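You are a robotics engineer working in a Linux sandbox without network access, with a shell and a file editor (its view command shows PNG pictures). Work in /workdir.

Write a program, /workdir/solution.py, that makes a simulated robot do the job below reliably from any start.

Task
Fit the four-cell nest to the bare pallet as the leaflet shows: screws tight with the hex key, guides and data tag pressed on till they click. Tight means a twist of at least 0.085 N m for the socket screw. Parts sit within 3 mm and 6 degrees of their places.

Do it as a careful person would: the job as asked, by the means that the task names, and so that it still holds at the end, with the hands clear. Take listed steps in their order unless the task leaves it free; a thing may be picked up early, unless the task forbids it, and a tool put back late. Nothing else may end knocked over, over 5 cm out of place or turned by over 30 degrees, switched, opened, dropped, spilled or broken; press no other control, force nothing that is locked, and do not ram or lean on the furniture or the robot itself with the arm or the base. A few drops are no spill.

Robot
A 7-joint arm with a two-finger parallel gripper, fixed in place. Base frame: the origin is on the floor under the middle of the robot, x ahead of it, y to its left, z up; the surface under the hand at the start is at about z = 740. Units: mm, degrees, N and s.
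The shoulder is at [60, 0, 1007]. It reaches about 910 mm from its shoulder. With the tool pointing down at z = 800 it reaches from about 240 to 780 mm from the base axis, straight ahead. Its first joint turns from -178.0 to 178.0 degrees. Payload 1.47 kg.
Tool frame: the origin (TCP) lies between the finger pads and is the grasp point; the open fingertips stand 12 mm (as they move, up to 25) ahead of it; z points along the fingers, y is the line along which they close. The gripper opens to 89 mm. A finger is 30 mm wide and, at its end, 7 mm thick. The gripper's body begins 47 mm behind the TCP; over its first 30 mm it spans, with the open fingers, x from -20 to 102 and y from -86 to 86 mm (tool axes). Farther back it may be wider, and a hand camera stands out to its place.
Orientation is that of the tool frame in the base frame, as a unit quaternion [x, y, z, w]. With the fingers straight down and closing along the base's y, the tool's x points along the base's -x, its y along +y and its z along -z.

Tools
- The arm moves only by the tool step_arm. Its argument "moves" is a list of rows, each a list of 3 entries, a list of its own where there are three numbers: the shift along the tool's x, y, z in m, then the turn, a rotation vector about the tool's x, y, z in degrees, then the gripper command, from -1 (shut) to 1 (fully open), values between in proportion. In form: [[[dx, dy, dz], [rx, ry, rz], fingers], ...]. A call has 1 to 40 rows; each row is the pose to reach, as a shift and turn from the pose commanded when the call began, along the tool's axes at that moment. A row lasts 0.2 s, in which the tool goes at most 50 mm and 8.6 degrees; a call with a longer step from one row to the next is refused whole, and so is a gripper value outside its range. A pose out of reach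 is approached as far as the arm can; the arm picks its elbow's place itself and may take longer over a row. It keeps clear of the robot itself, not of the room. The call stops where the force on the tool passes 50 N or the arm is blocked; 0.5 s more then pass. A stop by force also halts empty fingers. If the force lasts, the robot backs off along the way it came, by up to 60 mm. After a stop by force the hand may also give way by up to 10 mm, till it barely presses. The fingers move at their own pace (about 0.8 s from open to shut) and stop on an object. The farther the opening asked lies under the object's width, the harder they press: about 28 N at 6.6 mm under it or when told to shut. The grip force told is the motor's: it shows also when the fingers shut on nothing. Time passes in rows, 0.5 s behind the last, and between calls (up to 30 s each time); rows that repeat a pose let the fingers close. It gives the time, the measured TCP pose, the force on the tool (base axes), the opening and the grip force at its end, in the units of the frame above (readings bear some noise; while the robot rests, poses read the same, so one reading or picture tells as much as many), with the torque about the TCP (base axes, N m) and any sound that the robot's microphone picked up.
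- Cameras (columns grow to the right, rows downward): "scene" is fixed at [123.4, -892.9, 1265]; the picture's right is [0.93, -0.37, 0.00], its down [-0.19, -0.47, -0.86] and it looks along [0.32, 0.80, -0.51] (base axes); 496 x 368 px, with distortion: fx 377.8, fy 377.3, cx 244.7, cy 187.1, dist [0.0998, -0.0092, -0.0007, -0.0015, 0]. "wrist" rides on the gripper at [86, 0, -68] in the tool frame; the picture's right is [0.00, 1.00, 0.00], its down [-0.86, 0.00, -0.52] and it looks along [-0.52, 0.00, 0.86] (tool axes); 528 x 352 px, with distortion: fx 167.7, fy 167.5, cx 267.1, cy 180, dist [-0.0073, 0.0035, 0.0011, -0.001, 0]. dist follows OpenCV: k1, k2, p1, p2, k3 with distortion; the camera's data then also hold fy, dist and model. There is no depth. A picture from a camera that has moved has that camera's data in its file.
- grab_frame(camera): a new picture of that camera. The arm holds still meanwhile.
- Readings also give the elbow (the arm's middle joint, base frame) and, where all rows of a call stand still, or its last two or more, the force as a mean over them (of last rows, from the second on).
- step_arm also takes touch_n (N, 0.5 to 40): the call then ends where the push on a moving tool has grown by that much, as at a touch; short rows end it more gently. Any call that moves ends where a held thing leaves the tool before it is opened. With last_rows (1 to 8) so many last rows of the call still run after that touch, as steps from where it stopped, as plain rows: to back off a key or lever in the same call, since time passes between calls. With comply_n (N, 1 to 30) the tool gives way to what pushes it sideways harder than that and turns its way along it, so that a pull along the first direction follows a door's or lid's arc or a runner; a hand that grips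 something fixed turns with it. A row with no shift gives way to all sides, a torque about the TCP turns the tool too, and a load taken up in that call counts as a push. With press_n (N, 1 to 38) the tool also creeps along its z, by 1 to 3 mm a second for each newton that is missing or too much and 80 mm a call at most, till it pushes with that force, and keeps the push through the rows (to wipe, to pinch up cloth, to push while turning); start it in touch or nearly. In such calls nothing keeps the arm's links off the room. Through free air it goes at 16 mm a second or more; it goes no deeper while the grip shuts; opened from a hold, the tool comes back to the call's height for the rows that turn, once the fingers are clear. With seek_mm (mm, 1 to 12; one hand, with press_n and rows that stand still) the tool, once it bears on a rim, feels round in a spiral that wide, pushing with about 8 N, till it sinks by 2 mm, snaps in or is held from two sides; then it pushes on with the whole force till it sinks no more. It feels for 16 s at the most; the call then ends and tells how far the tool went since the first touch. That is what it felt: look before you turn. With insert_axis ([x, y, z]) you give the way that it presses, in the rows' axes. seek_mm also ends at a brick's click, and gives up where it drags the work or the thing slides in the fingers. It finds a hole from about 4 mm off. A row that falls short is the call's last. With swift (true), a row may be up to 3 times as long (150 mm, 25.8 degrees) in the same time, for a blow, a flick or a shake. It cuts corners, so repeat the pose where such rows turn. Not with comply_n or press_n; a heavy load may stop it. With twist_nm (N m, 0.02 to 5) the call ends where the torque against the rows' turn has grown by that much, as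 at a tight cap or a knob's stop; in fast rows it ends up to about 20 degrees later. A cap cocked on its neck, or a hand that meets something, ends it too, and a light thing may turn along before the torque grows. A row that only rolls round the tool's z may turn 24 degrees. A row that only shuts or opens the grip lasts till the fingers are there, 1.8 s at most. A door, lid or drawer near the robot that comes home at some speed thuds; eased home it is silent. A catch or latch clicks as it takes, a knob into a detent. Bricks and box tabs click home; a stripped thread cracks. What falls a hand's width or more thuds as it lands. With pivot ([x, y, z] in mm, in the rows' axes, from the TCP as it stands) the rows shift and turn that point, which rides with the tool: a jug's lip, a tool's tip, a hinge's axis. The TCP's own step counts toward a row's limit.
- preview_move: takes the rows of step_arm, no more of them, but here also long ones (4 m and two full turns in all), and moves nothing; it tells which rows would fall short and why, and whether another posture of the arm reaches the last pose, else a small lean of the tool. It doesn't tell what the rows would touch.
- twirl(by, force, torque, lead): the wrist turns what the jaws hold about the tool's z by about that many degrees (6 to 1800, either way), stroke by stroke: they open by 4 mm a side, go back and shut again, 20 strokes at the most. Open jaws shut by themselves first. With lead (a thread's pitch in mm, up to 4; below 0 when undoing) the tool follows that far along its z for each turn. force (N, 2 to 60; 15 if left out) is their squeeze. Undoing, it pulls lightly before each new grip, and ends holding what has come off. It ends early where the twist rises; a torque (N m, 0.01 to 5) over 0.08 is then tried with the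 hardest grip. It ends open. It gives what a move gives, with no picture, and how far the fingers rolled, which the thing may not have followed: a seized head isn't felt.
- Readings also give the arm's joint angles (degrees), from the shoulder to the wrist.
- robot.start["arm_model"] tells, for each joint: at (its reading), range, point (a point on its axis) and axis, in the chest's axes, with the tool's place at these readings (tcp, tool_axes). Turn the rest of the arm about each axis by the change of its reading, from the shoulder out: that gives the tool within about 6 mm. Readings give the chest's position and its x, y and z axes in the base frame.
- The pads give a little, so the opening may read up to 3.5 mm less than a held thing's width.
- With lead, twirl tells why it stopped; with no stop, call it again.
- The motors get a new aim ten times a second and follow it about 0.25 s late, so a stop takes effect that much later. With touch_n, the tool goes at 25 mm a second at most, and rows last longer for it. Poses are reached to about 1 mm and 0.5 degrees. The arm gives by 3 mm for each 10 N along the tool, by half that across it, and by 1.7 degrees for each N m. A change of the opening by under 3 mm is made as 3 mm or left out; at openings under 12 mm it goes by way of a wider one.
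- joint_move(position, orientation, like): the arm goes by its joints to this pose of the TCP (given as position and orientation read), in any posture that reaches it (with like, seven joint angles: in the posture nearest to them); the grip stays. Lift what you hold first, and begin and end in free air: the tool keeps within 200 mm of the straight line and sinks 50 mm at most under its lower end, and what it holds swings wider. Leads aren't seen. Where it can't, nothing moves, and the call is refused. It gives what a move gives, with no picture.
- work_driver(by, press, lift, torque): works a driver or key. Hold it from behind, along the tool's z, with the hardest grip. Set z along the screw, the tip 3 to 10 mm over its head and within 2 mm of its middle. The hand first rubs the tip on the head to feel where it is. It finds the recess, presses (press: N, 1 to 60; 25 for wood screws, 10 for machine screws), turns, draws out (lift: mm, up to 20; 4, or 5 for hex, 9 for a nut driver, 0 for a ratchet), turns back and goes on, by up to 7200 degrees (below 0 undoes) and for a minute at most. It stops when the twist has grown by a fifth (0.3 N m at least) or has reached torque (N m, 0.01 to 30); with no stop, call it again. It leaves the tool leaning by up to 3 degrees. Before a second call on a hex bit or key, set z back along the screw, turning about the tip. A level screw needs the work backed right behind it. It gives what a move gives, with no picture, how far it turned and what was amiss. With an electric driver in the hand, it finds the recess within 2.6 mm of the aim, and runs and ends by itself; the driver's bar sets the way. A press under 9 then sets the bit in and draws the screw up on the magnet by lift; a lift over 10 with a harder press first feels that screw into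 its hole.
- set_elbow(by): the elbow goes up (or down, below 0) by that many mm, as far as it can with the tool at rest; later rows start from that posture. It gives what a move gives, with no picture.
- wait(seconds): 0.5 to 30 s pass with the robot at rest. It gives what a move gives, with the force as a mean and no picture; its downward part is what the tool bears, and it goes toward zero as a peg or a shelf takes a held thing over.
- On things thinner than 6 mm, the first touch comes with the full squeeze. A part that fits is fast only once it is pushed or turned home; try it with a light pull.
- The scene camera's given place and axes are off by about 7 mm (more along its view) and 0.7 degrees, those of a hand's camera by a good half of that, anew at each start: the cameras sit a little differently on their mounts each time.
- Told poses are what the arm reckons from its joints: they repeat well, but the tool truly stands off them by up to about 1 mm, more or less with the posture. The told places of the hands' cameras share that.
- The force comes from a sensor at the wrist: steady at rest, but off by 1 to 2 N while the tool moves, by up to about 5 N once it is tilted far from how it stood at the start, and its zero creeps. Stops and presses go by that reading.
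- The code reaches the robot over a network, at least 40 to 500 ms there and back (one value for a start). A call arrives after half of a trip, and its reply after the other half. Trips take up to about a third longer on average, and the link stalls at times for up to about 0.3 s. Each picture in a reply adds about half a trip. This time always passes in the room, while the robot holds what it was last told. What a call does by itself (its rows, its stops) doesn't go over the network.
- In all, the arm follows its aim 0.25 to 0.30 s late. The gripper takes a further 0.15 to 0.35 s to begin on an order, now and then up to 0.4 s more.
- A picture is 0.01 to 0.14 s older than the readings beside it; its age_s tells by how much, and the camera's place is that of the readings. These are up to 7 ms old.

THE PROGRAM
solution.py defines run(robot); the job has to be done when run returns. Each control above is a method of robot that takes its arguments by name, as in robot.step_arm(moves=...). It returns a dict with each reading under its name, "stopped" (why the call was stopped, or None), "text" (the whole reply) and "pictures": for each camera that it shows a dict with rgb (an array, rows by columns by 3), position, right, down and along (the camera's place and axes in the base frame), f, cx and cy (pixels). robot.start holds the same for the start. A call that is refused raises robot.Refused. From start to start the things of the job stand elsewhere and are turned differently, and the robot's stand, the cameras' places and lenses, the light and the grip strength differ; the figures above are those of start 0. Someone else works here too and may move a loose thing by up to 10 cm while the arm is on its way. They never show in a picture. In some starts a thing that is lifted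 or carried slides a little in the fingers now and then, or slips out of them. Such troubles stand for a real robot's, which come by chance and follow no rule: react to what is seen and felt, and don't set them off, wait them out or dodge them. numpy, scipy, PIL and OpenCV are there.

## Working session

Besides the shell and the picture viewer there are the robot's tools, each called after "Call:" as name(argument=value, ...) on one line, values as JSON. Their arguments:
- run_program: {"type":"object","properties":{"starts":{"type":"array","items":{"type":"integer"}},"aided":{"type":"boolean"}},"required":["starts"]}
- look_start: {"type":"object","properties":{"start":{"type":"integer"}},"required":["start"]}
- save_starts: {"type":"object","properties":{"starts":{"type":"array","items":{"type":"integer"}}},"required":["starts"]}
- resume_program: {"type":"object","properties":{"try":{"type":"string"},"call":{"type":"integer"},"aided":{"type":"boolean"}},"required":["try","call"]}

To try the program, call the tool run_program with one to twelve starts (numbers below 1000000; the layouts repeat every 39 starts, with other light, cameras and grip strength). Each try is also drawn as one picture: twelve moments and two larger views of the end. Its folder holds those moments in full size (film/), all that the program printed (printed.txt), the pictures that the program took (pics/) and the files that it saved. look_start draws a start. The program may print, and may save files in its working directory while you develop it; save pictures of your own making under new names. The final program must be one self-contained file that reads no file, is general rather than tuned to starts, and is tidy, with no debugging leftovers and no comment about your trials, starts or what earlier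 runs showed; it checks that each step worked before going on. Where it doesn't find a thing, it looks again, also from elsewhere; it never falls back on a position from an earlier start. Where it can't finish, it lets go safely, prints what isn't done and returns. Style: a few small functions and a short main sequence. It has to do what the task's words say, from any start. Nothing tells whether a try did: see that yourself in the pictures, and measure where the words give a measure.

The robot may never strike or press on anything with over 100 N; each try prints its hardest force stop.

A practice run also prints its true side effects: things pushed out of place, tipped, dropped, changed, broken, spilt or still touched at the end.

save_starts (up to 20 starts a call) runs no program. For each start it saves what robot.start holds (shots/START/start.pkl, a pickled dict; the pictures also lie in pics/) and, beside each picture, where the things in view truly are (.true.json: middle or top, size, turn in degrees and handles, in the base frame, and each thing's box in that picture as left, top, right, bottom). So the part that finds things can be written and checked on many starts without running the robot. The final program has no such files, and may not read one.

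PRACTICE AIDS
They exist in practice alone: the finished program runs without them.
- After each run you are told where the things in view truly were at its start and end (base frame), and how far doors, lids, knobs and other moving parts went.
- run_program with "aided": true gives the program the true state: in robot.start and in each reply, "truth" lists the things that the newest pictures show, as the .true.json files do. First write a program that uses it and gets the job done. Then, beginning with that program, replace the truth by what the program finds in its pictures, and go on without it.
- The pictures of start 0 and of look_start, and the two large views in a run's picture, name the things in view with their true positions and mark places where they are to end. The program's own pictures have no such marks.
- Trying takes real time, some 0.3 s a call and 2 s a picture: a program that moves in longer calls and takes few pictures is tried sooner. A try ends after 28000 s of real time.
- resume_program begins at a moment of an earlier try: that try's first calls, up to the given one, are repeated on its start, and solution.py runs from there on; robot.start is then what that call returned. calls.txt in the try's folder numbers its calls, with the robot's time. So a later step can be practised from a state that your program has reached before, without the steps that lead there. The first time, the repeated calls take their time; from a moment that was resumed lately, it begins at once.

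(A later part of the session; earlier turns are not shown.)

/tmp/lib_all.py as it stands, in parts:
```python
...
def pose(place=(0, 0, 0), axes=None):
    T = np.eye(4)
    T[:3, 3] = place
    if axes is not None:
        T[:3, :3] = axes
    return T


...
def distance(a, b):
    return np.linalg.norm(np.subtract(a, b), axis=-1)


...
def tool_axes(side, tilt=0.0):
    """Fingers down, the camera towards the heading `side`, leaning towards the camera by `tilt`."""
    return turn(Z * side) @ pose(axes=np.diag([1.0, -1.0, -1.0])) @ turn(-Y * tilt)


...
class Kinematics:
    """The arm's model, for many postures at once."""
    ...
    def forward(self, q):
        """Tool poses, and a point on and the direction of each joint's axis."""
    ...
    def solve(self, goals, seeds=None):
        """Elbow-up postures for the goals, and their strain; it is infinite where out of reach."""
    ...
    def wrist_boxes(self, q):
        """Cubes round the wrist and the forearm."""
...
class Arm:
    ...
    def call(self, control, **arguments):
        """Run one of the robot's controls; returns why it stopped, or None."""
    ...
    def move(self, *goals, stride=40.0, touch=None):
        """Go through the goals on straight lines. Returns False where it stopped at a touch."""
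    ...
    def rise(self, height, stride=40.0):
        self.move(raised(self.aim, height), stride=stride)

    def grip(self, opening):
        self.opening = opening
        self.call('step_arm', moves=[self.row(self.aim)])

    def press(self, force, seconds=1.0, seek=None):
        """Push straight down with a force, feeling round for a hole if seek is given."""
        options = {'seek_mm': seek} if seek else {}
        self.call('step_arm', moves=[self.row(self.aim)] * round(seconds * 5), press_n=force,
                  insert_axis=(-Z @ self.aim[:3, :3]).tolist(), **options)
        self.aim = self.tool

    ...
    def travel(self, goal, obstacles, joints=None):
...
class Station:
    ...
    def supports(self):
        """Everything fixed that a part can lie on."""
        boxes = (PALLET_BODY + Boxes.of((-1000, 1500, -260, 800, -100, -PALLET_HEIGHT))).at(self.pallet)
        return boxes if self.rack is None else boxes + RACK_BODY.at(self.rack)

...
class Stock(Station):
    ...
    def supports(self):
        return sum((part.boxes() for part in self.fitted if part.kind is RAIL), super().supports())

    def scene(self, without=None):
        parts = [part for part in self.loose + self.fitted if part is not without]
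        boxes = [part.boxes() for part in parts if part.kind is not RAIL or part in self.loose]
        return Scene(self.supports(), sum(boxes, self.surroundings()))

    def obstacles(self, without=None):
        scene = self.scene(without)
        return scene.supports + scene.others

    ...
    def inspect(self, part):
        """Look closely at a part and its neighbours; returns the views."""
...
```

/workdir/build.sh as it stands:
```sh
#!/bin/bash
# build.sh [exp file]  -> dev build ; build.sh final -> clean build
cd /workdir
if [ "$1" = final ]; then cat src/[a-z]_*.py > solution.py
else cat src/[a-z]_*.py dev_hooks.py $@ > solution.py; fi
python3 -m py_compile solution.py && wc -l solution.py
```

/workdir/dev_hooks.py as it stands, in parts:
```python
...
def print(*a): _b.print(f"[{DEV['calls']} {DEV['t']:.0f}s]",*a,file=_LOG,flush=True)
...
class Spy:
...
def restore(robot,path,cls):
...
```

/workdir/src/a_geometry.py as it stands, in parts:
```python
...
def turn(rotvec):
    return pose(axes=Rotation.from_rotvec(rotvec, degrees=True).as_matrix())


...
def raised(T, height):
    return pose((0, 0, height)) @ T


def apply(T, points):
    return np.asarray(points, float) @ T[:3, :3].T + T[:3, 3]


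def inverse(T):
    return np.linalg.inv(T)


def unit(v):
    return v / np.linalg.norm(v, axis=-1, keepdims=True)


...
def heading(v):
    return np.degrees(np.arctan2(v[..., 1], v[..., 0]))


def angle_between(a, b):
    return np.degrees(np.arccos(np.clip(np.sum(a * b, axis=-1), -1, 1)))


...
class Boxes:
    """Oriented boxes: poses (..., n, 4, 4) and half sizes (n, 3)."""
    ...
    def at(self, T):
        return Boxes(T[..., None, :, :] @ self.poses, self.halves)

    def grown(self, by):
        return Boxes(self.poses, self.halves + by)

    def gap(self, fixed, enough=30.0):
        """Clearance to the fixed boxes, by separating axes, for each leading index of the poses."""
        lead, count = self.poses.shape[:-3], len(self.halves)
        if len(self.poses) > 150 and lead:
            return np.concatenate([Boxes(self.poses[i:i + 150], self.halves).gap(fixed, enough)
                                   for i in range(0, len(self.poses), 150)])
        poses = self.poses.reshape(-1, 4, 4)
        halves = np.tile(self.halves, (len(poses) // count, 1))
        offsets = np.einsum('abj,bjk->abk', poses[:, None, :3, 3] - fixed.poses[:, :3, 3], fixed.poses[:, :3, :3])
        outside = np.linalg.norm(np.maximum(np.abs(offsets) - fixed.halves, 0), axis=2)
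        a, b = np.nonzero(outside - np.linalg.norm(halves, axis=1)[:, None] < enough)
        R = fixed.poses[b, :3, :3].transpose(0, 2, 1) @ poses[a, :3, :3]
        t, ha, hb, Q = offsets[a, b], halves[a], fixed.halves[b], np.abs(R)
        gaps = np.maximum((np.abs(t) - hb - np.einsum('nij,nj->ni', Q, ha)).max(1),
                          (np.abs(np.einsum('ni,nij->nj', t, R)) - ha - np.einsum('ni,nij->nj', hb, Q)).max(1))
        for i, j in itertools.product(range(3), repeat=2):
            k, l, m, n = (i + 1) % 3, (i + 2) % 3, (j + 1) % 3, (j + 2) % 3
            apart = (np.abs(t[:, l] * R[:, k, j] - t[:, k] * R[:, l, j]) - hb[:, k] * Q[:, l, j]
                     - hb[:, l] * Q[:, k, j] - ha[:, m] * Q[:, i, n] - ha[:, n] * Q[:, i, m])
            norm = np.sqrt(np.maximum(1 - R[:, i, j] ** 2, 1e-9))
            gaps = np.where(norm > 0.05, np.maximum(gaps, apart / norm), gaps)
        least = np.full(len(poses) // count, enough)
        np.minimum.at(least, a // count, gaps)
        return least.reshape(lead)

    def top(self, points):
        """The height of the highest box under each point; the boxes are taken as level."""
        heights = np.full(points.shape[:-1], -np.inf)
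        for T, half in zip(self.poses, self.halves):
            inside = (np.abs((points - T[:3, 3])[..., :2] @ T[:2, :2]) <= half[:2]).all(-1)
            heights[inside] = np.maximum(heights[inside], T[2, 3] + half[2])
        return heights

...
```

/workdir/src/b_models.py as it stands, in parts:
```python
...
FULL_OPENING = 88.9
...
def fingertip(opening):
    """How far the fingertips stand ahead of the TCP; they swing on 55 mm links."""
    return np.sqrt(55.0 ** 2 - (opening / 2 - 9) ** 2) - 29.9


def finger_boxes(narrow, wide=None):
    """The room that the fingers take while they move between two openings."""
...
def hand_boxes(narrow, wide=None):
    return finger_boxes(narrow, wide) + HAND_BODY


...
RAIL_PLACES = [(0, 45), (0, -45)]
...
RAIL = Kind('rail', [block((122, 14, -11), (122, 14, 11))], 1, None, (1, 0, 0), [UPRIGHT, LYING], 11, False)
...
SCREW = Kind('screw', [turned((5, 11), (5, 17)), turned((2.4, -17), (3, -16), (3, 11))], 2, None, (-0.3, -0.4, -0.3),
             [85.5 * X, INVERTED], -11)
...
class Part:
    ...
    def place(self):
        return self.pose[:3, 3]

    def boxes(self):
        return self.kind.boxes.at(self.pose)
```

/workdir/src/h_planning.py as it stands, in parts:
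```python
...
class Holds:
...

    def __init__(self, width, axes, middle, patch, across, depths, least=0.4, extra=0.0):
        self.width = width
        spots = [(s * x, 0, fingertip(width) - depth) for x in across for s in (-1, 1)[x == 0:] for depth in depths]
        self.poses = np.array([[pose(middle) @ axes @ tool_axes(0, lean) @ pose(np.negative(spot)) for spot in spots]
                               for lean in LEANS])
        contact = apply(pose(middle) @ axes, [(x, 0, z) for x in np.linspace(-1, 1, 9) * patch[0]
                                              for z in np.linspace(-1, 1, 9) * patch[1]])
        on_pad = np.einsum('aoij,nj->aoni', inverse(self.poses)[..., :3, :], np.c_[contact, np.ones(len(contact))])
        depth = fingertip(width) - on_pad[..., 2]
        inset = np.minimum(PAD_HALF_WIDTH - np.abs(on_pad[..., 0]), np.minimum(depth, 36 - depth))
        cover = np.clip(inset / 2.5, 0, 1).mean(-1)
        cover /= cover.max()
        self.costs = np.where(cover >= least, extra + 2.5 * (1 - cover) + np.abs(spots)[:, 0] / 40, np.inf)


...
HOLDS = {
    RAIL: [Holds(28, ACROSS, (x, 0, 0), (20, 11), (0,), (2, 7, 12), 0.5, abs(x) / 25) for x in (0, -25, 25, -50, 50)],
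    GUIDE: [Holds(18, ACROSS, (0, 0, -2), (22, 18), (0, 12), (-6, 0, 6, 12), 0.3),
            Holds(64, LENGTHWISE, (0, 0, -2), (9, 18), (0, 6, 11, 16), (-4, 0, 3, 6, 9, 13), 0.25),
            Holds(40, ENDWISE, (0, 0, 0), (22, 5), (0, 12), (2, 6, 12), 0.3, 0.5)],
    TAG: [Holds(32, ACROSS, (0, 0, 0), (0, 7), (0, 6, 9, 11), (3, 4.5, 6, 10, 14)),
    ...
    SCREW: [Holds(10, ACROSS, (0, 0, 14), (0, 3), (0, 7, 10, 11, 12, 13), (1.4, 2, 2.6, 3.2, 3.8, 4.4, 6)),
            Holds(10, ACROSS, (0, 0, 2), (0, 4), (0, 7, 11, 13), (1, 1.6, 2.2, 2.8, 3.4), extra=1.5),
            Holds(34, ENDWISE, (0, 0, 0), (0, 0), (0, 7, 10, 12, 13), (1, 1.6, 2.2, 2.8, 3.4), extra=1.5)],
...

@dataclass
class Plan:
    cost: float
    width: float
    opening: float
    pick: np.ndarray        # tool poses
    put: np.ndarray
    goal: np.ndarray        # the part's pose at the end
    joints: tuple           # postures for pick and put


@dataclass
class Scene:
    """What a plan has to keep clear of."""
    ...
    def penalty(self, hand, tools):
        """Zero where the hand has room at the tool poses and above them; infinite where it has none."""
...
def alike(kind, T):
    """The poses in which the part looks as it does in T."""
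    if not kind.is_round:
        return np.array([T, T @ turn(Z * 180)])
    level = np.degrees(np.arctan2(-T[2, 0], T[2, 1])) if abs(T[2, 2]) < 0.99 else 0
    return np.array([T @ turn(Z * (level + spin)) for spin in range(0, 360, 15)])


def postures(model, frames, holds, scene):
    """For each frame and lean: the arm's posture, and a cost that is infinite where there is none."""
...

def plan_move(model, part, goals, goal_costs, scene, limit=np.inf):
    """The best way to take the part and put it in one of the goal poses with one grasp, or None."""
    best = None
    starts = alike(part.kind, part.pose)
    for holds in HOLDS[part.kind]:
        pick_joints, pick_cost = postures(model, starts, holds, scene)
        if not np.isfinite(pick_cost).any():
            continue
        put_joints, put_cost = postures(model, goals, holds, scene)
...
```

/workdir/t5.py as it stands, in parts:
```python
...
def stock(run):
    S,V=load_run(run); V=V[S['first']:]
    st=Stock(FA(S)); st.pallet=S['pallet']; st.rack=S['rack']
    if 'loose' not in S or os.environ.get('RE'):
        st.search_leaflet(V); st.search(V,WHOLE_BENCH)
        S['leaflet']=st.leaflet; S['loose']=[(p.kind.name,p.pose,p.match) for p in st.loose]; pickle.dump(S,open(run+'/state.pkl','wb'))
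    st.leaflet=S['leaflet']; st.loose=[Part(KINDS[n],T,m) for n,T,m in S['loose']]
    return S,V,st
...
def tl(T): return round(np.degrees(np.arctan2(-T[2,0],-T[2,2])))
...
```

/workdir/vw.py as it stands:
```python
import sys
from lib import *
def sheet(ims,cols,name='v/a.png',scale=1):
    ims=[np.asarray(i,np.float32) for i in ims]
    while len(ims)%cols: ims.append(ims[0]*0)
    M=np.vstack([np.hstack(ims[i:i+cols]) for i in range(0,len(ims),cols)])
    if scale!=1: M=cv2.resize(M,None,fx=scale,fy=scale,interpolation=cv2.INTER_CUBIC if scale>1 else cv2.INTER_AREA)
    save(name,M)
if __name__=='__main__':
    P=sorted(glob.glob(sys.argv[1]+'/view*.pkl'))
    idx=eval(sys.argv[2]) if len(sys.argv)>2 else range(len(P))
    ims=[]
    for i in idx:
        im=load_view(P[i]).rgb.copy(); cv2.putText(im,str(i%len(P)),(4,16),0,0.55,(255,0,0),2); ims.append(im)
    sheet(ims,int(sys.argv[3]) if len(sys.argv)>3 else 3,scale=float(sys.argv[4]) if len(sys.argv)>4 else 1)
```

```bash
cd /workdir && cat lib.py t5.py && sed -n 1,40p t2.py && python3 - <<'E'
import json,glob,numpy as np
for s in range(39):
    T={}
    for f in glob.glob(f'shots/{s}/pics/*.true.json'):
        d=json.load(open(f)); d=d if isinstance(d,list) else d.get('things',d)
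        for t in d: T[(t['name'],tuple(t['centre']))]=t
    P=[t for t in T.values() if t['name']=='bare pallet'][0]; a=np.radians(P['yaw']); c=np.array(P['centre'][:2]); R=np.array([[np.cos(a),-np.sin(a)],[np.sin(a),np.cos(a)]])
    k=c+R@[390,30]
    print(s,c,P['yaw'],k.round(),round(np.linalg.norm(k-[60,0])),end=' | ' if s%3<2 else '\n')
E
```

```text
import glob
exec(compile(''.join(open(f).read() for f in sorted(glob.glob('/workdir/src/[a-y]_*.py'))),'/tmp/lib_all.py','exec'))
open('/tmp/lib_all.py','w').write(''.join(open(f).read() for f in sorted(glob.glob('/workdir/src/[a-y]_*.py'))))
import pickle, json, time
np.set_printoptions(precision=2,suppress=True,linewidth=170)
def save(n,rgb): cv2.imwrite(n,np.clip(rgb,0,255).astype(np.uint8)[...,::-1])

def load_view(path,mount=None,correction=None):
    d=pickle.load(open(path,'rb'))
    v=View.__new__(View); v.rgb=d['rgb'].astype(np.float32); v.told=v.camera=d['told']; v.focal=d['focal']; v.centre=d['centre']; v.distortion=d['distortion']; v.opening=d['opening']; v.images={}; v.smooth=cv2.GaussianBlur(v.rgb,(0,0),0.55)
    v.read_tool=d['read_tool']; v.truth=d['truth']; v.path=path; v.call=d['call']
    return v.locate(d['mount'] if mount is None else mount, d['correction'] if correction is None else correction)
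def load_run(run):
    S=pickle.load(open(f'{run}/state.pkl','rb'))
    V=[load_view(p,S['mount'],S['correction']) for p in sorted(glob.glob(f'{run}/view*.pkl'))]
    return S,V
import sys,os
from t2 import *
KINDS={k.name:k for k in COUNTS}
def stock(run):
    S,V=load_run(run); V=V[S['first']:]
    st=Stock(FA(S)); st.pallet=S['pallet']; st.rack=S['rack']
    if 'loose' not in S or os.environ.get('RE'):
        st.search_leaflet(V); st.search(V,WHOLE_BENCH)
        S['leaflet']=st.leaflet; S['loose']=[(p.kind.name,p.pose,p.match) for p in st.loose]; pickle.dump(S,open(run+'/state.pkl','wb'))
    st.leaflet=S['leaflet']; st.loose=[Part(KINDS[n],T,m) for n,T,m in S['loose']]
    return S,V,st
STEPS=[(RAIL,p,0) for p in RAIL_PLACES]+[(SCREW,p,28) for p in SCREW_HOLES]+[(GUIDE,p,0) for p in GUIDE_PLACES]+[(POST,p,22) for p in POST_HOLES]+[(PEG,FOUR_CELL_HOLE,0),(TAG,TAG_STUD,0)]
def tl(T): return round(np.degrees(np.arctan2(-T[2,0],-T[2,2])))
if __name__=='__main__':
  for run in sys.argv[1:]:
    S,V,st=stock(run); print(run,len(st.loose),[r for k in COUNTS for r in [report([p for p in st.loose if p.kind is k],k,S['truth'],st)] if '!!' in r]); out=[]
    for kind,(x,y),lv in STEPS[:int(os.environ.get('N',20))]:
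        G=st.pallet@pose((x,y,lv+kind.seat)); t0=time.time()
        E=((0,0),(7,.2),(11,.5),(15,1.2)) if kind is SCREW else ((0,0),); GG=np.vstack([alike(kind,raised(G,h)) for h,c in E]); GC=np.repeat([c for h,c in E],len(GG)//len(E))
        P=[(plan_move(st.arm.model,p,GG,GC,st.scene(p)),p) for p in st.loose if p.kind is kind]
        if not P: out.append(f'{kind.name[-5:]} none'); continue
        pl,p=min(P,key=lambda c:np.inf if c[0] is None else c[0].cost)
        if pl is None:
            stg=np.vstack([alike(kind,st.pallet@pose((-165,-75,0))@turn(Z*a)@r) for a in range(0,360,45) for r in kind.rests[:2]])
            p2=plan_move(st.arm.model,p,stg,np.zeros(len(stg)),st.scene(p)) if len(stg) else None
            out.append(f"{kind.name[-5:]} !!NO uv{np.round(apply(inverse(st.pallet),p.place))} ax{heading((inverse(st.pallet)@p.pose)[:3,2]):.0f} stage {None if p2 is None else (round(p2.cost,1),round(p2.width),tl(p2.pick))} {time.time()-t0:.0f}s")
        else: out.append(f"{kind.name[-5:]} {pl.cost:.1f} w{pl.width:.0f} {tl(pl.pick)}/{tl(pl.put)}"+(f" {time.time()-t0:.0f}s" if time.time()-t0>3 else ''))
        st.loose.remove(p); st.fitted.append(Part(kind,G))
    print('   ',' | '.join(out))
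import sys
from vw import *
class FA:  # fake arm
    def __init__(s,S): s.model=Kinematics(S['start'])
def station(S):
    st=Station(FA(S)); st.pallet=S['pallet']; st.rack=S['rack']; return st
def grid(st,u0,u1,v0,v1,flat=False):
    u,v=np.meshgrid(np.arange(u0,u1,CELL),np.arange(v0,v1,CELL))
    G=apply(st.pallet,np.stack([u,v,0*u],-1)); G[...,2]=st.bench_top if flat else np.maximum(st.supports().top(G),st.bench_top); return G
NAME={'rail':'nest rail','screw':'socket screw'}
def report(parts,kind,truth,st):
    TT=[t for t in truth if t['name']==NAME.get(kind.name,kind.name)]
    out=[]
    for p in parts:
        t=min(TT,key=lambda t:distance(t['centre'],p.place)) if TT else dict(centre=[0,0,0],tilt=0)
        e=p.place-t['centre']; tilt=angle_between(p.pose[:3,2],Z)
        bad=np.linalg.norm(e)>2.5 or min(abs(tilt-t['tilt']),abs(180-tilt-t['tilt']) if kind is GUIDE else 99)>5
        out.append(f"{'!!' if bad else ''}{p.match:.2f}/{np.linalg.norm(e):.1f}"+(f"[{e} tilt {tilt:.0f} vs {t['tilt']} uv {apply(inverse(st.pallet),p.place)}]" if bad else ''))
    return f"{kind.name[-5:]} {len(parts)}/{len(TT)} "+' '.join(out)
if __name__=='__main__':
  for run in sys.argv[1:]:
    S,V=load_run(run); V=V[S['first']:]; st=station(S); t0=time.time()
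    st.leaflet=find_leaflet(V,grid(st,-420,420,100,420,True))
    t=[t for t in S['truth'] if t['name']=='leaflet'][0]
    print(run,'leaflet',None if st.leaflet is None else (apply(st.leaflet,(0,96.5,133))-t['centre'],round(wrapped(heading(st.leaflet[:3,0])-t['yaw']),1)),round(time.time()-t0,1))
    ob=st.supports()+LEAFLET_BOXES.at(st.leaflet); G=grid(st,-620,620,-260,380)
    out=[]
    R=find_rails(2,V,[st.bench_top],ob); out.append(report(R,RAIL,S['truth'],st))
    K=[fit_outline(KEY,st.rack@pose((0,0,56))@turn(Z*90),best_views(V,KEY,st.rack@pose((0,0,56)),ob),ob,FREE)]; out.append(report(K,KEY,S['truth'],st))
    for p in R+K: ob=ob+p.boxes()
    for kind,n in((GUIDE,2),(TAG,1),(PEG,1),(POST,4),(SCREW,4)):
        P=find_coloured(kind,n,V,G,st.supports(),ob); out.append(report(P,kind,S['truth'],st))
        for p in P: ob=ob+p.boxes()
    print('   ',' | '.join(out),round(time.time()-t0,1))
0 [492. -95.] -90.0 [ 522. -485.] 670 | 1 [542. -45.] -90.0 [ 572. -435.] 672 | 2 [492.   5.] -90.0 [ 522. -385.] 601
3 [492.   5.] -90.0 [ 522. -385.] 601 | 4 [344. 493.] -45.0 [641. 238.] 628 | 5 [442.  55.] -90.0 [ 472. -335.] 531
6 [380. 387.] -45.0 [677. 132.] 631 | 7 [380. 387.] -45.0 [677. 132.] 631 | 8 [450. 387.] -45.0 [747. 132.] 700Traceback (most recent call last):
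  File "<stdin>", line 7, in <module>
IndexError: list index out of range
```

```bash
cd /workdir && python3 - <<'E'
import json,glob,numpy as np
for s in range(39):
    T={}
    for f in glob.glob(f'shots/{s}/pics/*.true.json'):
        d=json.load(open(f)); d=d if isinstance(d,list) else d.get('things',d)
        for t in d: T[(t['name'],tuple(t['centre']))]=t
    P=[t for t in T.values() if t['name']=='bare pallet']
    K=[(t['centre'],t['tilt']) for t in T.values() if t['name']=='hex key']
    if not P: print(s,'no pallet',K); continue
    P=P[0]; a=np.radians(P['yaw']); c=np.array(P['centre'][:2]); R=np.array([[np.cos(a),-np.sin(a)],[np.sin(a),np.cos(a)]])
    k=c+R@[390,30]; far=max(np.linalg.norm(c+R@[x,45]-[60,0]) for x in(-108,108))
    print(s,c,P['yaw'],k.round(),round(np.linalg.norm(k-[60,0])),round(far),end=' | ' if s%3<2 else '\n')
E
```

```text
0 [492. -95.] -90.0 [ 522. -485.] 670 518 | 1 [542. -45.] -90.0 [ 572. -435.] 672 549 | 2 [492.   5.] -90.0 [ 522. -385.] 601 490
3 [492.   5.] -90.0 [ 522. -385.] 601 490 | 4 [344. 493.] -45.0 [641. 238.] 628 647 | 5 [442.  55.] -90.0 [ 472. -335.] 531 457
6 [380. 387.] -45.0 [677. 132.] 631 567 | 7 [380. 387.] -45.0 [677. 132.] 631 567 | 8 [450. 387.] -45.0 [747. 132.] 700 605
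9 no pallet [([677.0, 132.0, 796.0], 0)]
10 [492.  55.] -90.0 [ 522. -335.] 571 504 | 11 no pallet [([522.0, -385.0, 796.0], 0)]
12 [380. 387.] -45.0 [677. 132.] 631 567 | 13 [492.   5.] -90.0 [ 522. -385.] 601 490 | 14 [442. 105.] -90.0 [ 472. -285.] 501 477
15 [344. 493.] -45.0 [641. 238.] 628 647 | 16 [492.   5.] -90.0 [ 522. -385.] 601 490 | 17 [492. -95.] -90.0 [ 522. -485.] 670 518
18 [380. 387.] -45.0 [677. 132.] 631 567 | 19 [542. 105.] -90.0 [ 572. -285.] 586 568 | 20 [492.  55.] -90.0 [ 522. -335.] 571 504
21 [309. 457.] -45.0 [606. 202.] 582 601 | 22 no pallet [([522.0, -385.0, 796.0], 0)]
23 [450. 387.] -45.0 [747. 132.] 700 605
24 no pallet [([641.0, 238.0, 796.0], 0)]
25 [442.   5.] -90.0 [ 472. -385.] 564 442 | 26 no pallet [([522.0, -335.0, 796.0], 0)]
27 [ 387. -380.] -135.0 [ 132. -677.] 681 564 | 28 no pallet [([622.0, -285.0, 796.0], 0)]
29 [492. -95.] -90.0 [ 522. -485.] 670 518
30 [442. -45.] -90.0 [ 472. -435.] 599 454 | 31 [380. 387.] -45.0 [677. 132.] 631 567 | 32 [492. 105.] -90.0 [ 522. -285.] 543 522
33 [344. 422.] -45.0 [641. 167.] 605 582 | 34 no pallet []
35 [492.  55.] -90.0 [ 522. -335.] 571 504
36 no pallet []
37 no pallet []
38 [492.  55.] -90.0 [ 522. -335.] 571 504
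```

```bash
cd /workdir && python3 - <<'E'
from lib import *
S=pickle.load(open('runs/010_start0/state.pkl','rb')); m=Kinematics(S['start'])
for p in [(747,132),(132,-677),(572,-435)]:
  for z in (842,860,880,900):
    q,s=m.solve(pose((*p,z))@tool_axes(0)); P=m.forward(q)[1]; print(p,z,q[0],s,distance(P[0,5],m.shoulder).round(),P[0,5,2]-z)
E
```

```text
(747, 132) 842 [10.84 56.81 -0.   51.62  0.   71.57 10.87] [0.97] 629.0 246.77197500152306
(747, 132) 860 [10.84 56.24 -0.   49.7   0.   74.06 10.87] [1.03] 631.0 246.77197500148327
(747, 132) 880 [10.84 55.98 -0.   46.89  0.   77.13 10.87] [1.12] 635.0 246.77197500143575
(747, 132) 900 [10.84 56.27 -0.   43.11  0.   80.62 10.87] [1.22] 639.0 246.77197500138277
(132, -677) 842 [-83.96  50.57  -0.    62.65   0.    66.77 -83.93] [0.51] 610.0 246.77194664269746
(132, -677) 860 [-83.96  49.68  -0.    61.23   0.    69.08 -83.93] [0.58] 613.0 246.77194664269973
(132, -677) 880 [-83.96  48.93  -0.    59.25   0.    71.82 -83.93] [0.67] 617.0 246.77194664270291
(132, -677) 900 [-83.96  48.47  -0.    56.78   0.    74.75 -83.93] [0.77] 621.0 246.77194664270564
(572, -435) 842 [-40.39  48.    -0.    67.14   0.    64.86 -40.36] [0.29] 601.0 246.77195312780236
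(572, -435) 860 [-40.39  47.02  -0.    65.84   0.    67.13 -40.36] [0.35] 604.0 246.77195312777508
(572, -435) 880 [-40.39  46.14  -0.    64.05   0.    69.81 -40.36] [0.44] 608.0 246.77195312774552
(572, -435) 900 [-40.39  45.51  -0.    61.84   0.    72.64 -40.36] [0.55] 612.0 246.77195312771528
```

```bash
cd /workdir && grep -rh "the commanded" runs/0*/calls.txt runs/00*/printed.txt 2>/dev/null | cut -c1-260 | sort | uniq | head -5; python3 - <<'E'
import re
p='/workdir/src/h_planning.py'; s=open(p).read()
s=s.replace('''    def __init__(self, width, axes, middle, patch, across, depths, least=0.4, extra=0.0):
        self.width = width
''','''    def __init__(self, width, axes, middle, patch, across, depths, least=0.4, extra=0.0, firm=True):
        self.width, self.firm = width, firm
''')
s=s.replace("(1, 1.6, 2.2, 2.8, 3.4), extra=1.5)","(1, 1.6, 2.2, 2.8, 3.4), extra=1.5, firm=False)")
a=s.index('@dataclass\nclass Plan'); b=s.index('@dataclass\nclass Scene')
s=s[:a]+'''@dataclass
class Plan:
    """A move of a part with one grasp."""
    cost: float
    width: float
    opening: float
    start: np.ndarray       # poses of the part
    goal: np.ndarray
    hold: np.ndarray        # the tool's pose in the part's frame
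    joints: tuple           # postures at the start and the goal


'''+s[b:]
a=s.index('def plan_move')
s=s[:a]+'''def plan_move(model, kind, starts, goals, scene, firm=True, limit=np.inf):
    """The best move from one of the starts to one of the goals, or None; both are (poses, costs)."""
    best = None
    (starts, start_costs), (goals, goal_costs) = starts, goals
    for holds in [holds for holds in HOLDS[kind] if holds.firm or not firm]:
        pick_joints, pick_cost = postures(model, starts, holds, scene)
        if not np.isfinite(pick_cost).any():
            continue
        put_joints, put_cost = postures(model, goals, holds, scene)
        pick_cost, put_cost = (pick_cost.T + start_costs).T, (put_cost.T + goal_costs).T
        bounds = holds.costs + (pick_cost.min(0) + put_cost.min(0))[:, None]
        openings = [min(holds.width + extra, FULL_OPENING) for extra in (15, 7)]
        hands = [hand_boxes(holds.width, opening) for opening in openings]
        for lean, spot in zip(*np.unravel_index(np.argsort(bounds, None), bounds.shape)):
            if bounds[lean, spot] >= limit:
                break
            hold = holds.poses[lean, spot]
            i, k = np.flatnonzero(np.isfinite(pick_cost[:, lean])), np.flatnonzero(np.isfinite(put_cost[:, lean]))
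            picks = scene.penalty(hands[1], starts[i] @ hold) + 0.7
            if not np.isfinite(picks).any():
                continue
            picks = np.array([scene.penalty(hands[0], starts[i] @ hold), picks])
            puts = scene.penalty(hands[1], goals[k] @ hold) + put_cost[k, lean]
            swing = np.abs(pick_joints[i, None, lean] - put_joints[k, lean]).max(-1) / 400
            total = holds.costs[lean, spot] + (picks.min(0) + pick_cost[i, lean])[:, None] + puts + swing
            a, b = np.unravel_index(total.argmin(), total.shape)
            if total[a, b] < limit:
                limit = total[a, b] - 0.25
                best = Plan(total[a, b], holds.width, openings[picks[:, a].argmin()], starts[i[a]], goals[k[b]], hold,
                            (pick_joints[i[a], lean], put_joints[k[b], lean]))
    return best


# ---------------------------------------------------------------- planning pushes

PUSH_LENGTHS = np.arange(0, 73, 6.0)
CORNERS = np.array(list(itertools.product((-1, 1), repeat=3)), float)


@dataclass
class Push:
    """A push with a fingertip, which brings a part out of a nook."""
    cost: float
    opening: float
    start: np.ndarray       # tool poses
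    end: np.ndarray
    joints: np.ndarray


def push_gains(model, part, way, scene):
    """For each length of a push: how much more room the part gets; -inf once it meets something."""
    floor = apply(part.pose, part.kind.points)[:, 2].min()
    walls = (scene.supports + scene.others).above(floor + 1.5)
    shifts = np.array([pose(length * way) for length in PUSH_LENGTHS])
    gaps = part.boxes().at(shifts).gap(walls)
    column = sum((part.boxes().at(pose(Z * height)) for height in range(10, 100, 10)), part.boxes())
    room = column.at(shifts).gap(walls, 28.0) - np.maximum(0, distance(apply(shifts[0], part.place)
                                                           + shifts[:, :3, 3], model.shoulder) - 660) / 2
    on_bench = np.isfinite(scene.supports.top(part.place + shifts[:, :3, 3] + 30 * way))
    free = np.logical_and.accumulate((gaps > min(gaps[0], 0.5) - 1) & on_bench)
    return np.where(free, room - room[0], -np.inf)


def push_starts(part, way, opening, turns):
    """Tool poses with a fingertip just behind the part, and how badly they would bear on it."""
    points = apply(part.pose, part.kind.points) - part.place
    tips = finger_boxes(opening)
    corners = np.vstack([apply(T, CORNERS * half) for T, half in zip(tips.poses[[0, 4]], tips.halves[[0, 4]])])
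    aside = np.cross(Z, way)
    poses, costs = [], []
    for T in turns:
        tip = apply(T, corners[corners[:, 2] > 0])
        tip = tip if opening == 0 else min(tip.reshape(2, 4, 3), key=lambda four: four[:, 2].min())
        lowest = tip[:, 2].min()
        shank = tip + np.clip(lowest + 8 - tip[:, 2:], 0, None) * T[:3, 2] / T[2, 2]
        tip = np.vstack([tip[tip[:, 2] < lowest + 4], shank[tip[:, 2] < lowest + 4]])
        left, right = (tip @ aside).min(), (tip @ aside).max()
        behind = (points @ way).min() - (tip @ way).max() - 2.5
        for offset in np.linspace(left + 1, right - 1, 5):
            poses.append(pose(part.place + behind * way - offset * aside + (points[:, 2].min() + 1.2 - lowest) * Z) @ T)
            costs.append(8 / (2 + min(offset - left, right - offset)))
    return np.array(poses), np.array(costs)


def plan_push(model, part, yaw, scene):
    """The push that gives the part most room, or None. Edges near by are taken to run along yaw."""
    best = None
    sides = yaw + np.arange(0, 360, 22.5)
    for way in [turn(Z * side)[:3, 0] for side in sides]:
        gains = push_gains(model, part, way, scene)
        if gains.max() < 2 or best is not None and -gains.max() > best.cost:
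            continue
        for opening, rolls in ((0, (0,)), (50, (-16, 16))):
            turns = [tool_axes(side, tilt) @ turn(X * roll) for side in sides for tilt in (0, -25, 25, -45) for roll in rolls]
            hand = hand_boxes(opening)
            tools, costs = push_starts(part, way, opening, turns)
            costs += scene.penalty(hand, tools) + opening / 50 + angle_between(tools[:, :3, 2], -Z) / 25
            tools, costs = tools[np.isfinite(costs)], costs[np.isfinite(costs)]
            if not len(tools):
                continue
            paths = np.array([pose((length + 2.5) * way) for length in PUSH_LENGTHS]) @ tools[:, None]
            free = hand.at(paths.reshape(-1, 4, 4)).gap((scene.supports + scene.others).grown([1, 1, 0]), 1.0) > 0
            worth = np.where(np.logical_and.accumulate(free.reshape(paths.shape[:2]), 1), gains - PUSH_LENGTHS / 20, -np.inf)
            ends = paths[np.arange(len(paths)), worth.argmax(1)]
            joints, strain = model.solve(tools)
            costs += strain + model.solve(ends, joints)[1] - worth.max(1)
            costs[(worth.max(1) < 1) | (model.wrist_boxes(joints).gap(scene.supports + scene.others) < 10)] = np.inf
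            i = costs.argmin()
            if costs[i] < (np.inf if best is None else best.cost):
                best = Push(costs[i], opening, tools[i], ends[i], joints[i])
    return best


'''
s=s.replace("""    room = column.at(shifts).gap(walls, 28.0) - np.maximum(0, distance(apply(shifts[0], part.place)
                                                           + shifts[:, :3, 3], model.shoulder) - 660) / 2
    on_bench = np.isfinite(scene.supports.top(part.place + shifts[:, :3, 3] + 30 * way))
""","""    places = part.place + shifts[:, :3, 3]
    room = column.at(shifts).gap(walls, 28.0) - np.maximum(0, distance(places, model.shoulder) - 700) / 2
    on_bench = np.isfinite(scene.supports.top(places + 30 * way))
""")
open(p,'w').write(s)
p='/workdir/src/a_geometry.py'; s=open(p).read()
s=s.replace('''    def gap(self''','''    def above(self, height):
        """Those of the boxes that stand higher."""
        higher = self.poses[:, 2, 3] + np.sum(np.abs(self.poses[:, 2, :3]) * self.halves, 1) > height
        return Boxes(self.poses[higher], self.halves[higher])

    def gap(self''')
open(p,'w').write(s)
E
cat > t7.py <<'E'
from t5 import *
def goals(st,kind,xy,lv):
    G=st.pallet@pose((*xy,lv+kind.seat)); E=((0,0),(7,.2),(11,.5),(15,1.2)); GG=np.vstack([alike(kind,raised(G,h)) for h,c in E]); return GG,np.repeat([c for h,c in E],len(GG)//len(E))
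for run in sys.argv[1:]:
    S,V,st=stock(run); m=st.arm.model
    for xy in RAIL_PLACES: st.fitted.append(Part(RAIL,st.pallet@pose((*xy,11))))
    st.loose=[p for p in st.loose if p.kind is not RAIL]
    stg=np.array([st.pallet@pose((-165,-75,0))@turn(Z*a)@SCREW.rests[0]@turn(Z*k) for a in range(0,360,45) for k in (0,180)])
    for p in [p for p in st.loose if p.kind is SCREW]:
        for it in range(3):
            t0=time.time()
            if plan_move(m,SCREW,(alike(SCREW,p.pose),0),(stg,0),st.scene(p),False): 
                if it: print('      now ok')
                break
            t1=time.time(); pu=plan_push(m,p,heading(st.pallet[:3,0]),st.scene(p)); I=inverse(st.pallet)
            print(run,apply(I,p.place).round(),'ax',heading((I@p.pose)[:3,2]).round(),'d',distance(p.place,m.shoulder).round(),end=' ')
            if pu is None: print('NO PUSH'); break
            d=pu.end[:3,3]-pu.start[:3,3]
            print('cost %.1f'%pu.cost,'open',pu.opening,'way',(I[:3,:3]@d).round(),'tilt',tl(pu.start),'side',heading((I@pu.start)[:3,1]).round()+90,'t %.1f %.1f'%(t1-t0,time.time()-t1))
            p.pose=pose(d-2.5*unit(d))@p.pose; p.pose[2,3]=st.supports().top(p.place[None])[0]+4.2
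E
python3 t7.py runs/009_start* runs/008_start9
```

```text
runs/009_start0 [222. 237. -26.] ax -161.0 d 785.0 cost -28.1 open 0 way [-29. -69.   0.] tilt -25 side 68.0 t 0.4 6.6
      now ok
runs/009_start0 [ 235. -180.  -26.] ax 9.0 d 491.0 cost -12.8 open 0 way [ 12. -30.   0.] tilt 0 side 0.0 t 0.6 11.6
      now ok
runs/009_start0 [422.  -0. -22.] ax 102.0 d 722.0 cost -13.4 open 0 way [  0. -39.   0.] tilt 0 side 180.0 t 0.5 2.6
runs/009_start0 [422. -36. -22.] ax 102.0 d 701.0 cost -5.4 open 0 way [ 22. -52.   0.] tilt -45 side 113.0 t 0.5 2.5
      now ok
runs/009_start1 [373. 191. -27.] ax 112.0 d 834.0 NO PUSH
runs/009_start1 [432.  45. -25.] ax -129.0 d 757.0 NO PUSH
runs/009_start2 [254.  86. -26.] ax -113.0 d 632.0 cost -20.4 open 0 way [24. 58.  0.] tilt -45 side 113.0 t 0.6 0.7
      now ok
runs/009_start2 [342. 146. -26.] ax -18.0 d 719.0 cost -7.9 open 0 way [-19. -19.   0.] tilt 0 side 135.0 t 0.4 4.1
runs/009_start2 [325. 129. -26.] ax -18.0 d 698.0 NO PUSH
runs/009_start2 [460.  41. -26.] ax -98.0 d 707.0 cost -1.7 open 0 way [ -0. -14.   0.] tilt 0 side 158.0 t 0.5 1.6
runs/009_start2 [460.  29. -26.] ax -98.0 d 699.0 cost -2.7 open 0 way [ 26. -63.   0.] tilt -25 side 135.0 t 0.5 0.7
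runs/009_start2 [485. -32. -26.] ax -98.0 d 678.0 NO PUSH
runs/009_start2 [363.  89. -24.] ax 71.0 d 684.0 NO PUSH
runs/009_start3 [337.  90. -24.] ax 75.0 d 672.0 NO PUSH
runs/009_start3 [ 306. -112.  -24.] ax -25.0 d 511.0 NO PUSH
runs/009_start4 [371. 209. -26.] ax -130.0 d 833.0 cost -26.6 open 0 way [-29. -69.   0.] tilt -45 side 45.0 t 0.1 8.4
runs/009_start4 [343. 143. -26.] ax -130.0 d 766.0 cost -2.7 open 0 way [-24. -10.   0.] tilt 25 side 225.0 t 0.4 5.9
runs/009_start4 [321. 133. -26.] ax -130.0 d 752.0 cost -0.8 open 0 way [-56.   0.   0.] tilt -25 side 22.0 t 0.4 1.4
runs/009_start4 [259. -98. -24.] ax 149.0 d 534.0 cost -15.5 open 0 way [  0. -44.   0.] tilt 25 side 0.0 t 0.5 1.0
runs/009_start4 [ 259. -140.  -26.] ax 149.0 d 500.0 NO PUSH
runs/009_start4 [359. -66. -22.] ax -94.0 d 588.0 cost -6.0 open 50 way [ -0. -68.   0.] tilt 26 side -83.0 t 0.5 0.3
runs/009_start4 [ 359. -132.  -26.] ax -94.0 d 537.0 cost -19.3 open 0 way [ 63. -26.   0.] tilt 0 side 0.0 t 0.5 3.3
      now ok
runs/009_start5 [282. 227. -26.] ax -170.0 d 702.0 cost -5.4 open 0 way [ 10. -24.   0.] tilt 25 side -45.0 t 0.6 2.8
      now ok
runs/009_start5 [ 290. -160.  -26.] ax -39.0 d 418.0 cost -9.1 open 0 way [ 19. -19.   0.] tilt 0 side 68.0 t 0.1 6.5
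runs/009_start5 [ 307. -177.  -26.] ax -39.0 d 419.0 NO PUSH
runs/009_start5 [301.  92. -24.] ax 126.0 d 596.0 cost 0.5 open 0 way [-62.   0.   0.] tilt -45 side 90.0 t 0.5 0.6
runs/009_start5 [241.  92. -26.] ax 126.0 d 575.0 NO PUSH
runs/009_start5 [438.  24. -24.] ax 51.0 d 617.0 NO PUSH
runs/009_start6 [242. -10. -26.] ax 55.0 d 589.0 NO PUSH
runs/009_start7 [424. 159. -26.] ax 27.0 d 803.0 cost -14.1 open 0 way [-31. -31.   0.] tilt -45 side 22.0 t 0.4 4.8
      now ok
```

```bash
cd /workdir && sed -i 's/@SCREW.rests\[0\]@turn(Z\*k)/@SCREW.rests[0]@turn(Z*(k+90))/' t7.py && python3 t7.py runs/009_start* runs/008_start9
```

```text
runs/009_start0 [422.  -0. -22.] ax 102.0 d 722.0 cost -13.4 open 0 way [  0. -39.   0.] tilt 0 side 180.0 t 1.1 2.8
      now ok
runs/009_start1 [373. 191. -27.] ax 112.0 d 834.0 NO PUSH
runs/009_start1 [432.  45. -25.] ax -129.0 d 757.0 NO PUSH
runs/009_start2 [254.  86. -26.] ax -113.0 d 632.0 cost -20.4 open 0 way [24. 58.  0.] tilt -45 side 113.0 t 1.1 0.7
      now ok
runs/009_start3 [ 306. -112.  -24.] ax -25.0 d 511.0 NO PUSH
runs/009_start4 [259. -98. -24.] ax 149.0 d 534.0 cost -15.5 open 0 way [  0. -44.   0.] tilt 25 side 0.0 t 1.3 1.0
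      now ok
runs/009_start4 [359. -66. -22.] ax -94.0 d 588.0 cost -6.0 open 50 way [ -0. -68.   0.] tilt 26 side -83.0 t 1.2 0.4
      now ok
runs/009_start6 [242. -10. -26.] ax 55.0 d 589.0 NO PUSH
```

```bash
cd /workdir && cat > exp_drag.py <<'E'
def run(robot):
    robot=Spy(robot); st=restore(robot,'/workdir/runs/010_start0/state.pkl',Stock); arm=st.arm
    p=min([p for p in st.loose if p.kind is SCREW],key=lambda p:distance(apply(inverse(st.pallet),p.place)[:2],(420,-178)))
    for ang,force in ((0,4),(180,4),(90,4),(45,4),(180,8)):
        st.inspect(p); p=min([q for q in st.loose if q.kind is SCREW],key=lambda q:distance(q.place,p.place))
        ax=unit(p.pose[:3,2]*[1,1,0]); print('at',p.place,'axis',heading(ax),'next drag',ang,force)
        way=turn(Z*(heading(ax)+ang))[:3,0]; head=apply(p.pose,(0,0,14))
        T=pose(head+Z*(5+fingertip(0))-10*way)@tool_axes(heading(way))
        arm.travel(raised(T,40),st.obstacles()); arm.grip(0); arm.move(raised(T,3)); arm.press(force,1); print(arm.tool[:3,3]-T[:3,3])
        rows=[[[0.003*i,0,0],[0,0,0],-1] for i in range(1,15)]
        arm.call('step_arm',moves=rows,press_n=force); print(arm.tool[:3,3]-T[:3,3],arm.force); arm.aim=arm.tool; arm.opening=0; arm.rise(50); arm.grip(88)
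        p.pose=pose(way*25)@p.pose
    st.inspect(p); p=min([q for q in st.loose if q.kind is SCREW],key=lambda q:distance(q.place,p.place)); print('at',p.place,'axis',heading(p.pose[:3,2]))
E
./build.sh exp_drag.py
```

```text
1371 solution.py
```

Call:
resume_program(try="010_start0", call=31)

```text
start 0: the program crashed; ended at 97 s after 21 calls; force stops 1, the hardest at 50 N; side effects: pa screw2 is still touched; picture: runs/020_start0/film.png
truly, at the start (base frame, mm): nest rail middle [519.0, 174.0, 751.0], turned 4.0 degrees; stop post middle [311.0, -234.0, 756.0], turned 119.0 degrees; stop post middle [311.0, -291.0, 756.0], turned -89.0 degrees; nest rail middle [511.0, 317.0, 751.0], turned -4.0 degrees; stop post middle [657.0, -139.0, 756.0], turned 44.0 degrees; stop post middle [457.0, -456.0, 760.0], turned -85.0 degrees; coding peg middle [340.0, -381.0, 759.0], turned -109.0 degrees; side guide middle [317.0, 158.0, 749.0], turned -61.0 degrees; socket screw middle [729.0, -316.0, 744.0], turned 1.0 degrees; socket screw middle [492.0, -517.0, 748.0], turned -168.0 degrees; side guide middle [310.0, -96.0, 749.0], turned 179.0 degrees; socket screw middle [314.0, -510.0, 744.0], turned -126.0 degrees; socket screw middle [312.0, -329.0, 744.0], turned 171.0 degrees; data tag middle [321.0, 8.0, 748.0], turned 53.0 degrees; bare pallet middle [492.0, -95.0, 761.0], turned -90.0 degrees; leaflet middle [797.0, -40.0, 873.0], turned -93.0 degrees
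truly, at the end (base frame, mm): stop post middle [311.0, -234.0, 756.0], turned 119.0 degrees; stop post middle [311.0, -291.0, 756.0], turned -89.0 degrees; nest rail middle [511.0, 317.0, 751.0], turned -4.0 degrees; stop post middle [457.0, -456.0, 760.0], turned -85.0 degrees; coding peg middle [340.0, -381.0, 759.0], turned -109.0 degrees; side guide middle [317.0, 158.0, 749.0], turned -61.0 degrees; socket screw middle [729.0, -316.0, 744.0], turned 1.0 degrees; socket screw middle [492.0, -517.0, 748.0], turned -168.0 degrees; side guide middle [310.0, -96.0, 749.0], turned 179.0 degrees; socket screw middle [340.0, -517.0, 757.0], turned -16.0 degrees; socket screw middle [312.0, -329.0, 744.0], turned 171.0 degrees; data tag middle [321.0, 8.0, 748.0], turned 53.0 degrees; hex key middle [522.0, -485.0, 796.0], turned 0.0 degrees; bare pallet middle [492.0, -95.0, 761.0], turned -90.0 degrees
Traceback (most recent call last):
  File "solution.py", line 1367, in run
    arm.travel(raised(T,40),st.obstacles()); arm.grip(0); arm.move(raised(T,3)); arm.press(force,1); print(arm.tool[:3,3]-T[:3,3])
                                                          ~~~~~~~~^^^^^^^^^^^^^
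  File "solution.py", line 757, in move
    raise Trouble(f'the arm stopped: {stopped}')
<run_path>.Trouble: the arm stopped: stopped in row 1: the force on the tool passed its limit at 50 N (the readings are from after the stop); the commanded pose is now the measured one
```

```bash
cd /workdir && cat runs/020_start0/log.txt
```

```text
[37 66s] at [ 314.28 -510.11  744.19] axis -17.5101093553312 next drag 0 4
[41 74s] [-0.05 -0.7  -0.84]
[42 78s] [ 39.75 -12.3   -3.04] [-0.1 -0.6 -0.3]
[48 87s] at [ 339.75 -518.93  756.94] axis 20.856713428851233 next drag 180 4
[52 97s]      step_arm {} [350.3, -517.5, 798.9] F [0.1, -0.8, 2.7] w 4.1 ['stops so far: 1, the hardest at 50 N', 'stopped in row 1: the force on the tool passed its limit at 50 N (the readings are from after the stop)']
```

```bash
cd /workdir && cat > exp_drag.py <<'E'
def run(robot):
    robot=Spy(robot); st=restore(robot,'/workdir/runs/010_start0/state.pkl',Stock); arm=st.arm
    p=min([p for p in st.loose if p.kind is SCREW],key=lambda p:distance(apply(inverse(st.pallet),p.place)[:2],(420,-178)))
    for ang,force in ((0,4),(180,4),(90,4),(-135,4),(45,4),(180,7)):
        st.inspect(p); p=min([q for q in st.loose if q.kind is SCREW],key=lambda q:distance(q.place,p.place))
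        ax=unit(p.pose[:3,2]*[1,1,0]); print('at',p.place,'axis',heading(ax),'next drag',ang,force)
        way=turn(Z*(heading(ax)+ang))[:3,0]; c=apply(p.pose,(0,0,-3)); across=np.cross(Z,ax)
        T=pose(c+Z*(3.5+fingertip(0))-10*across*(across@way))@tool_axes(heading(ax)+90)
        arm.travel(raised(T,40),st.obstacles()); arm.grip(0); arm.move(raised(T,-3),stride=3,touch=2); print(arm.tool[:3,3]-T[:3,3],way)
        w=way@T[:3,:3]
        rows=[[(0.003*i*w).tolist(),[0,0,0],-1] for i in [0,0]+list(range(1,15))]
        arm.call('step_arm',moves=rows,press_n=force); print(arm.tool[:3,3]-T[:3,3],arm.force); arm.aim=arm.tool; arm.opening=0; arm.rise(50); arm.grip(88)
        p.pose=pose(way*25)@p.pose
    st.inspect(p); p=min([q for q in st.loose if q.kind is SCREW],key=lambda q:distance(q.place,p.place)); print('at',p.place,'axis',heading(p.pose[:3,2]))
E
./build.sh exp_drag.py
```

```text
1372 solution.py
```

Call:
resume_program(try="010_start0", call=31)

```text
start 0: the program ran to its end; ended at 222 s after 66 calls; force stops 0; side effects: none; picture: runs/021_start0/film.png
truly, at the start (base frame, mm): nest rail middle [519.0, 174.0, 751.0], turned 4.0 degrees; stop post middle [311.0, -234.0, 756.0], turned 119.0 degrees; stop post middle [311.0, -291.0, 756.0], turned -89.0 degrees; nest rail middle [511.0, 317.0, 751.0], turned -4.0 degrees; stop post middle [657.0, -139.0, 756.0], turned 44.0 degrees; stop post middle [457.0, -456.0, 760.0], turned -85.0 degrees; coding peg middle [340.0, -381.0, 759.0], turned -109.0 degrees; side guide middle [317.0, 158.0, 749.0], turned -61.0 degrees; socket screw middle [729.0, -316.0, 744.0], turned 1.0 degrees; socket screw middle [492.0, -517.0, 748.0], turned -168.0 degrees; side guide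 middle [310.0, -96.0, 749.0], turned 179.0 degrees; socket screw middle [314.0, -510.0, 744.0], turned -126.0 degrees; socket screw middle [312.0, -329.0, 744.0], turned 171.0 degrees; data tag middle [321.0, 8.0, 748.0], turned 53.0 degrees; bare pallet middle [492.0, -95.0, 761.0], turned -90.0 degrees; leaflet middle [797.0, -40.0, 873.0], turned -93.0 degrees
truly, at the end (base frame, mm): stop post middle [311.0, -234.0, 756.0], turned 119.0 degrees; stop post middle [311.0, -291.0, 756.0], turned -89.0 degrees; stop post middle [657.0, -139.0, 756.0], turned 44.0 degrees; stop post middle [457.0, -456.0, 760.0], turned -85.0 degrees; coding peg middle [340.0, -381.0, 759.0], turned -109.0 degrees; socket screw middle [729.0, -316.0, 744.0], turned 1.0 degrees; socket screw middle [492.0, -517.0, 748.0], turned -168.0 degrees; side guide middle [310.0, -96.0, 749.0], turned 179.0 degrees; socket screw middle [363.0, -506.0, 744.0], turned -111.0 degrees; socket screw middle [312.0, -329.0, 744.0], turned 171.0 degrees; data tag middle [321.0, 8.0, 748.0], turned 53.0 degrees; hex key middle [522.0, -485.0, 796.0], turned 0.0 degrees; bare pallet middle [492.0, -95.0, 761.0], turned -90.0 degrees
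```

```bash
cd /workdir && grep -v step_arm runs/021_start0/log.txt
```

```text
[37 68s] at [ 314.18 -510.23  744.19] axis -17.464399439210553 next drag 0 4
[40 79s] [-0.23 -0.67 -1.31] [ 0.95 -0.3   0.  ]
[41 83s] [ 39.97 -11.77  -0.81] [-1.4 -0.3  1.6]
[47 94s] at [ 347.12 -521.9   744.19] axis -16.99009489705595 next drag 180 4
[50 105s] [ 0.04 -0.37 -1.21] [-0.96  0.29  0.  ]
[51 109s] [-37.86  11.33  -7.41] [ 2.3 -0.8  4. ]
[57 120s] at [ 342.1  -519.72  744.19] axis -16.22055084061744 next drag 90 4
[60 130s] [-0.03 -0.31 -1.41] [0.28 0.96 0.  ]
[61 134s] [11.37 38.79 -1.31] [-1.6 -0.6  3.3]
[67 145s] at [ 351.12 -493.62  744.19] axis 2.680738861815666 next drag -135 4
[70 156s] [ 0.5  -0.8  -1.21] [-0.67 -0.74  0.  ]
[71 160s] [-27.9  -31.    -7.51] [-0.2  0.2  0.3]
[77 171s] at [ 344.08 -512.66  744.19] axis -36.39262760045636 next drag 45 4
[80 182s] [ 0.42 -0.53 -1.21] [0.99 0.15 0.  ]
[81 186s] [34.12  4.57 -0.41] [-10.9   2.2   6.3]
[87 196s] at [ 363.26 -515.03  744.19] axis -35.49019645530181 next drag 180 7
[90 207s] [ 0.47 -0.5  -1.31] [-0.81  0.58  0.  ]
[91 211s] [-31.13  22.1   -7.21] [ 3.6 -1.5  7.2]
[97 222s] at [ 363.4  -506.01  744.19] axis -21.70140110438631
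```

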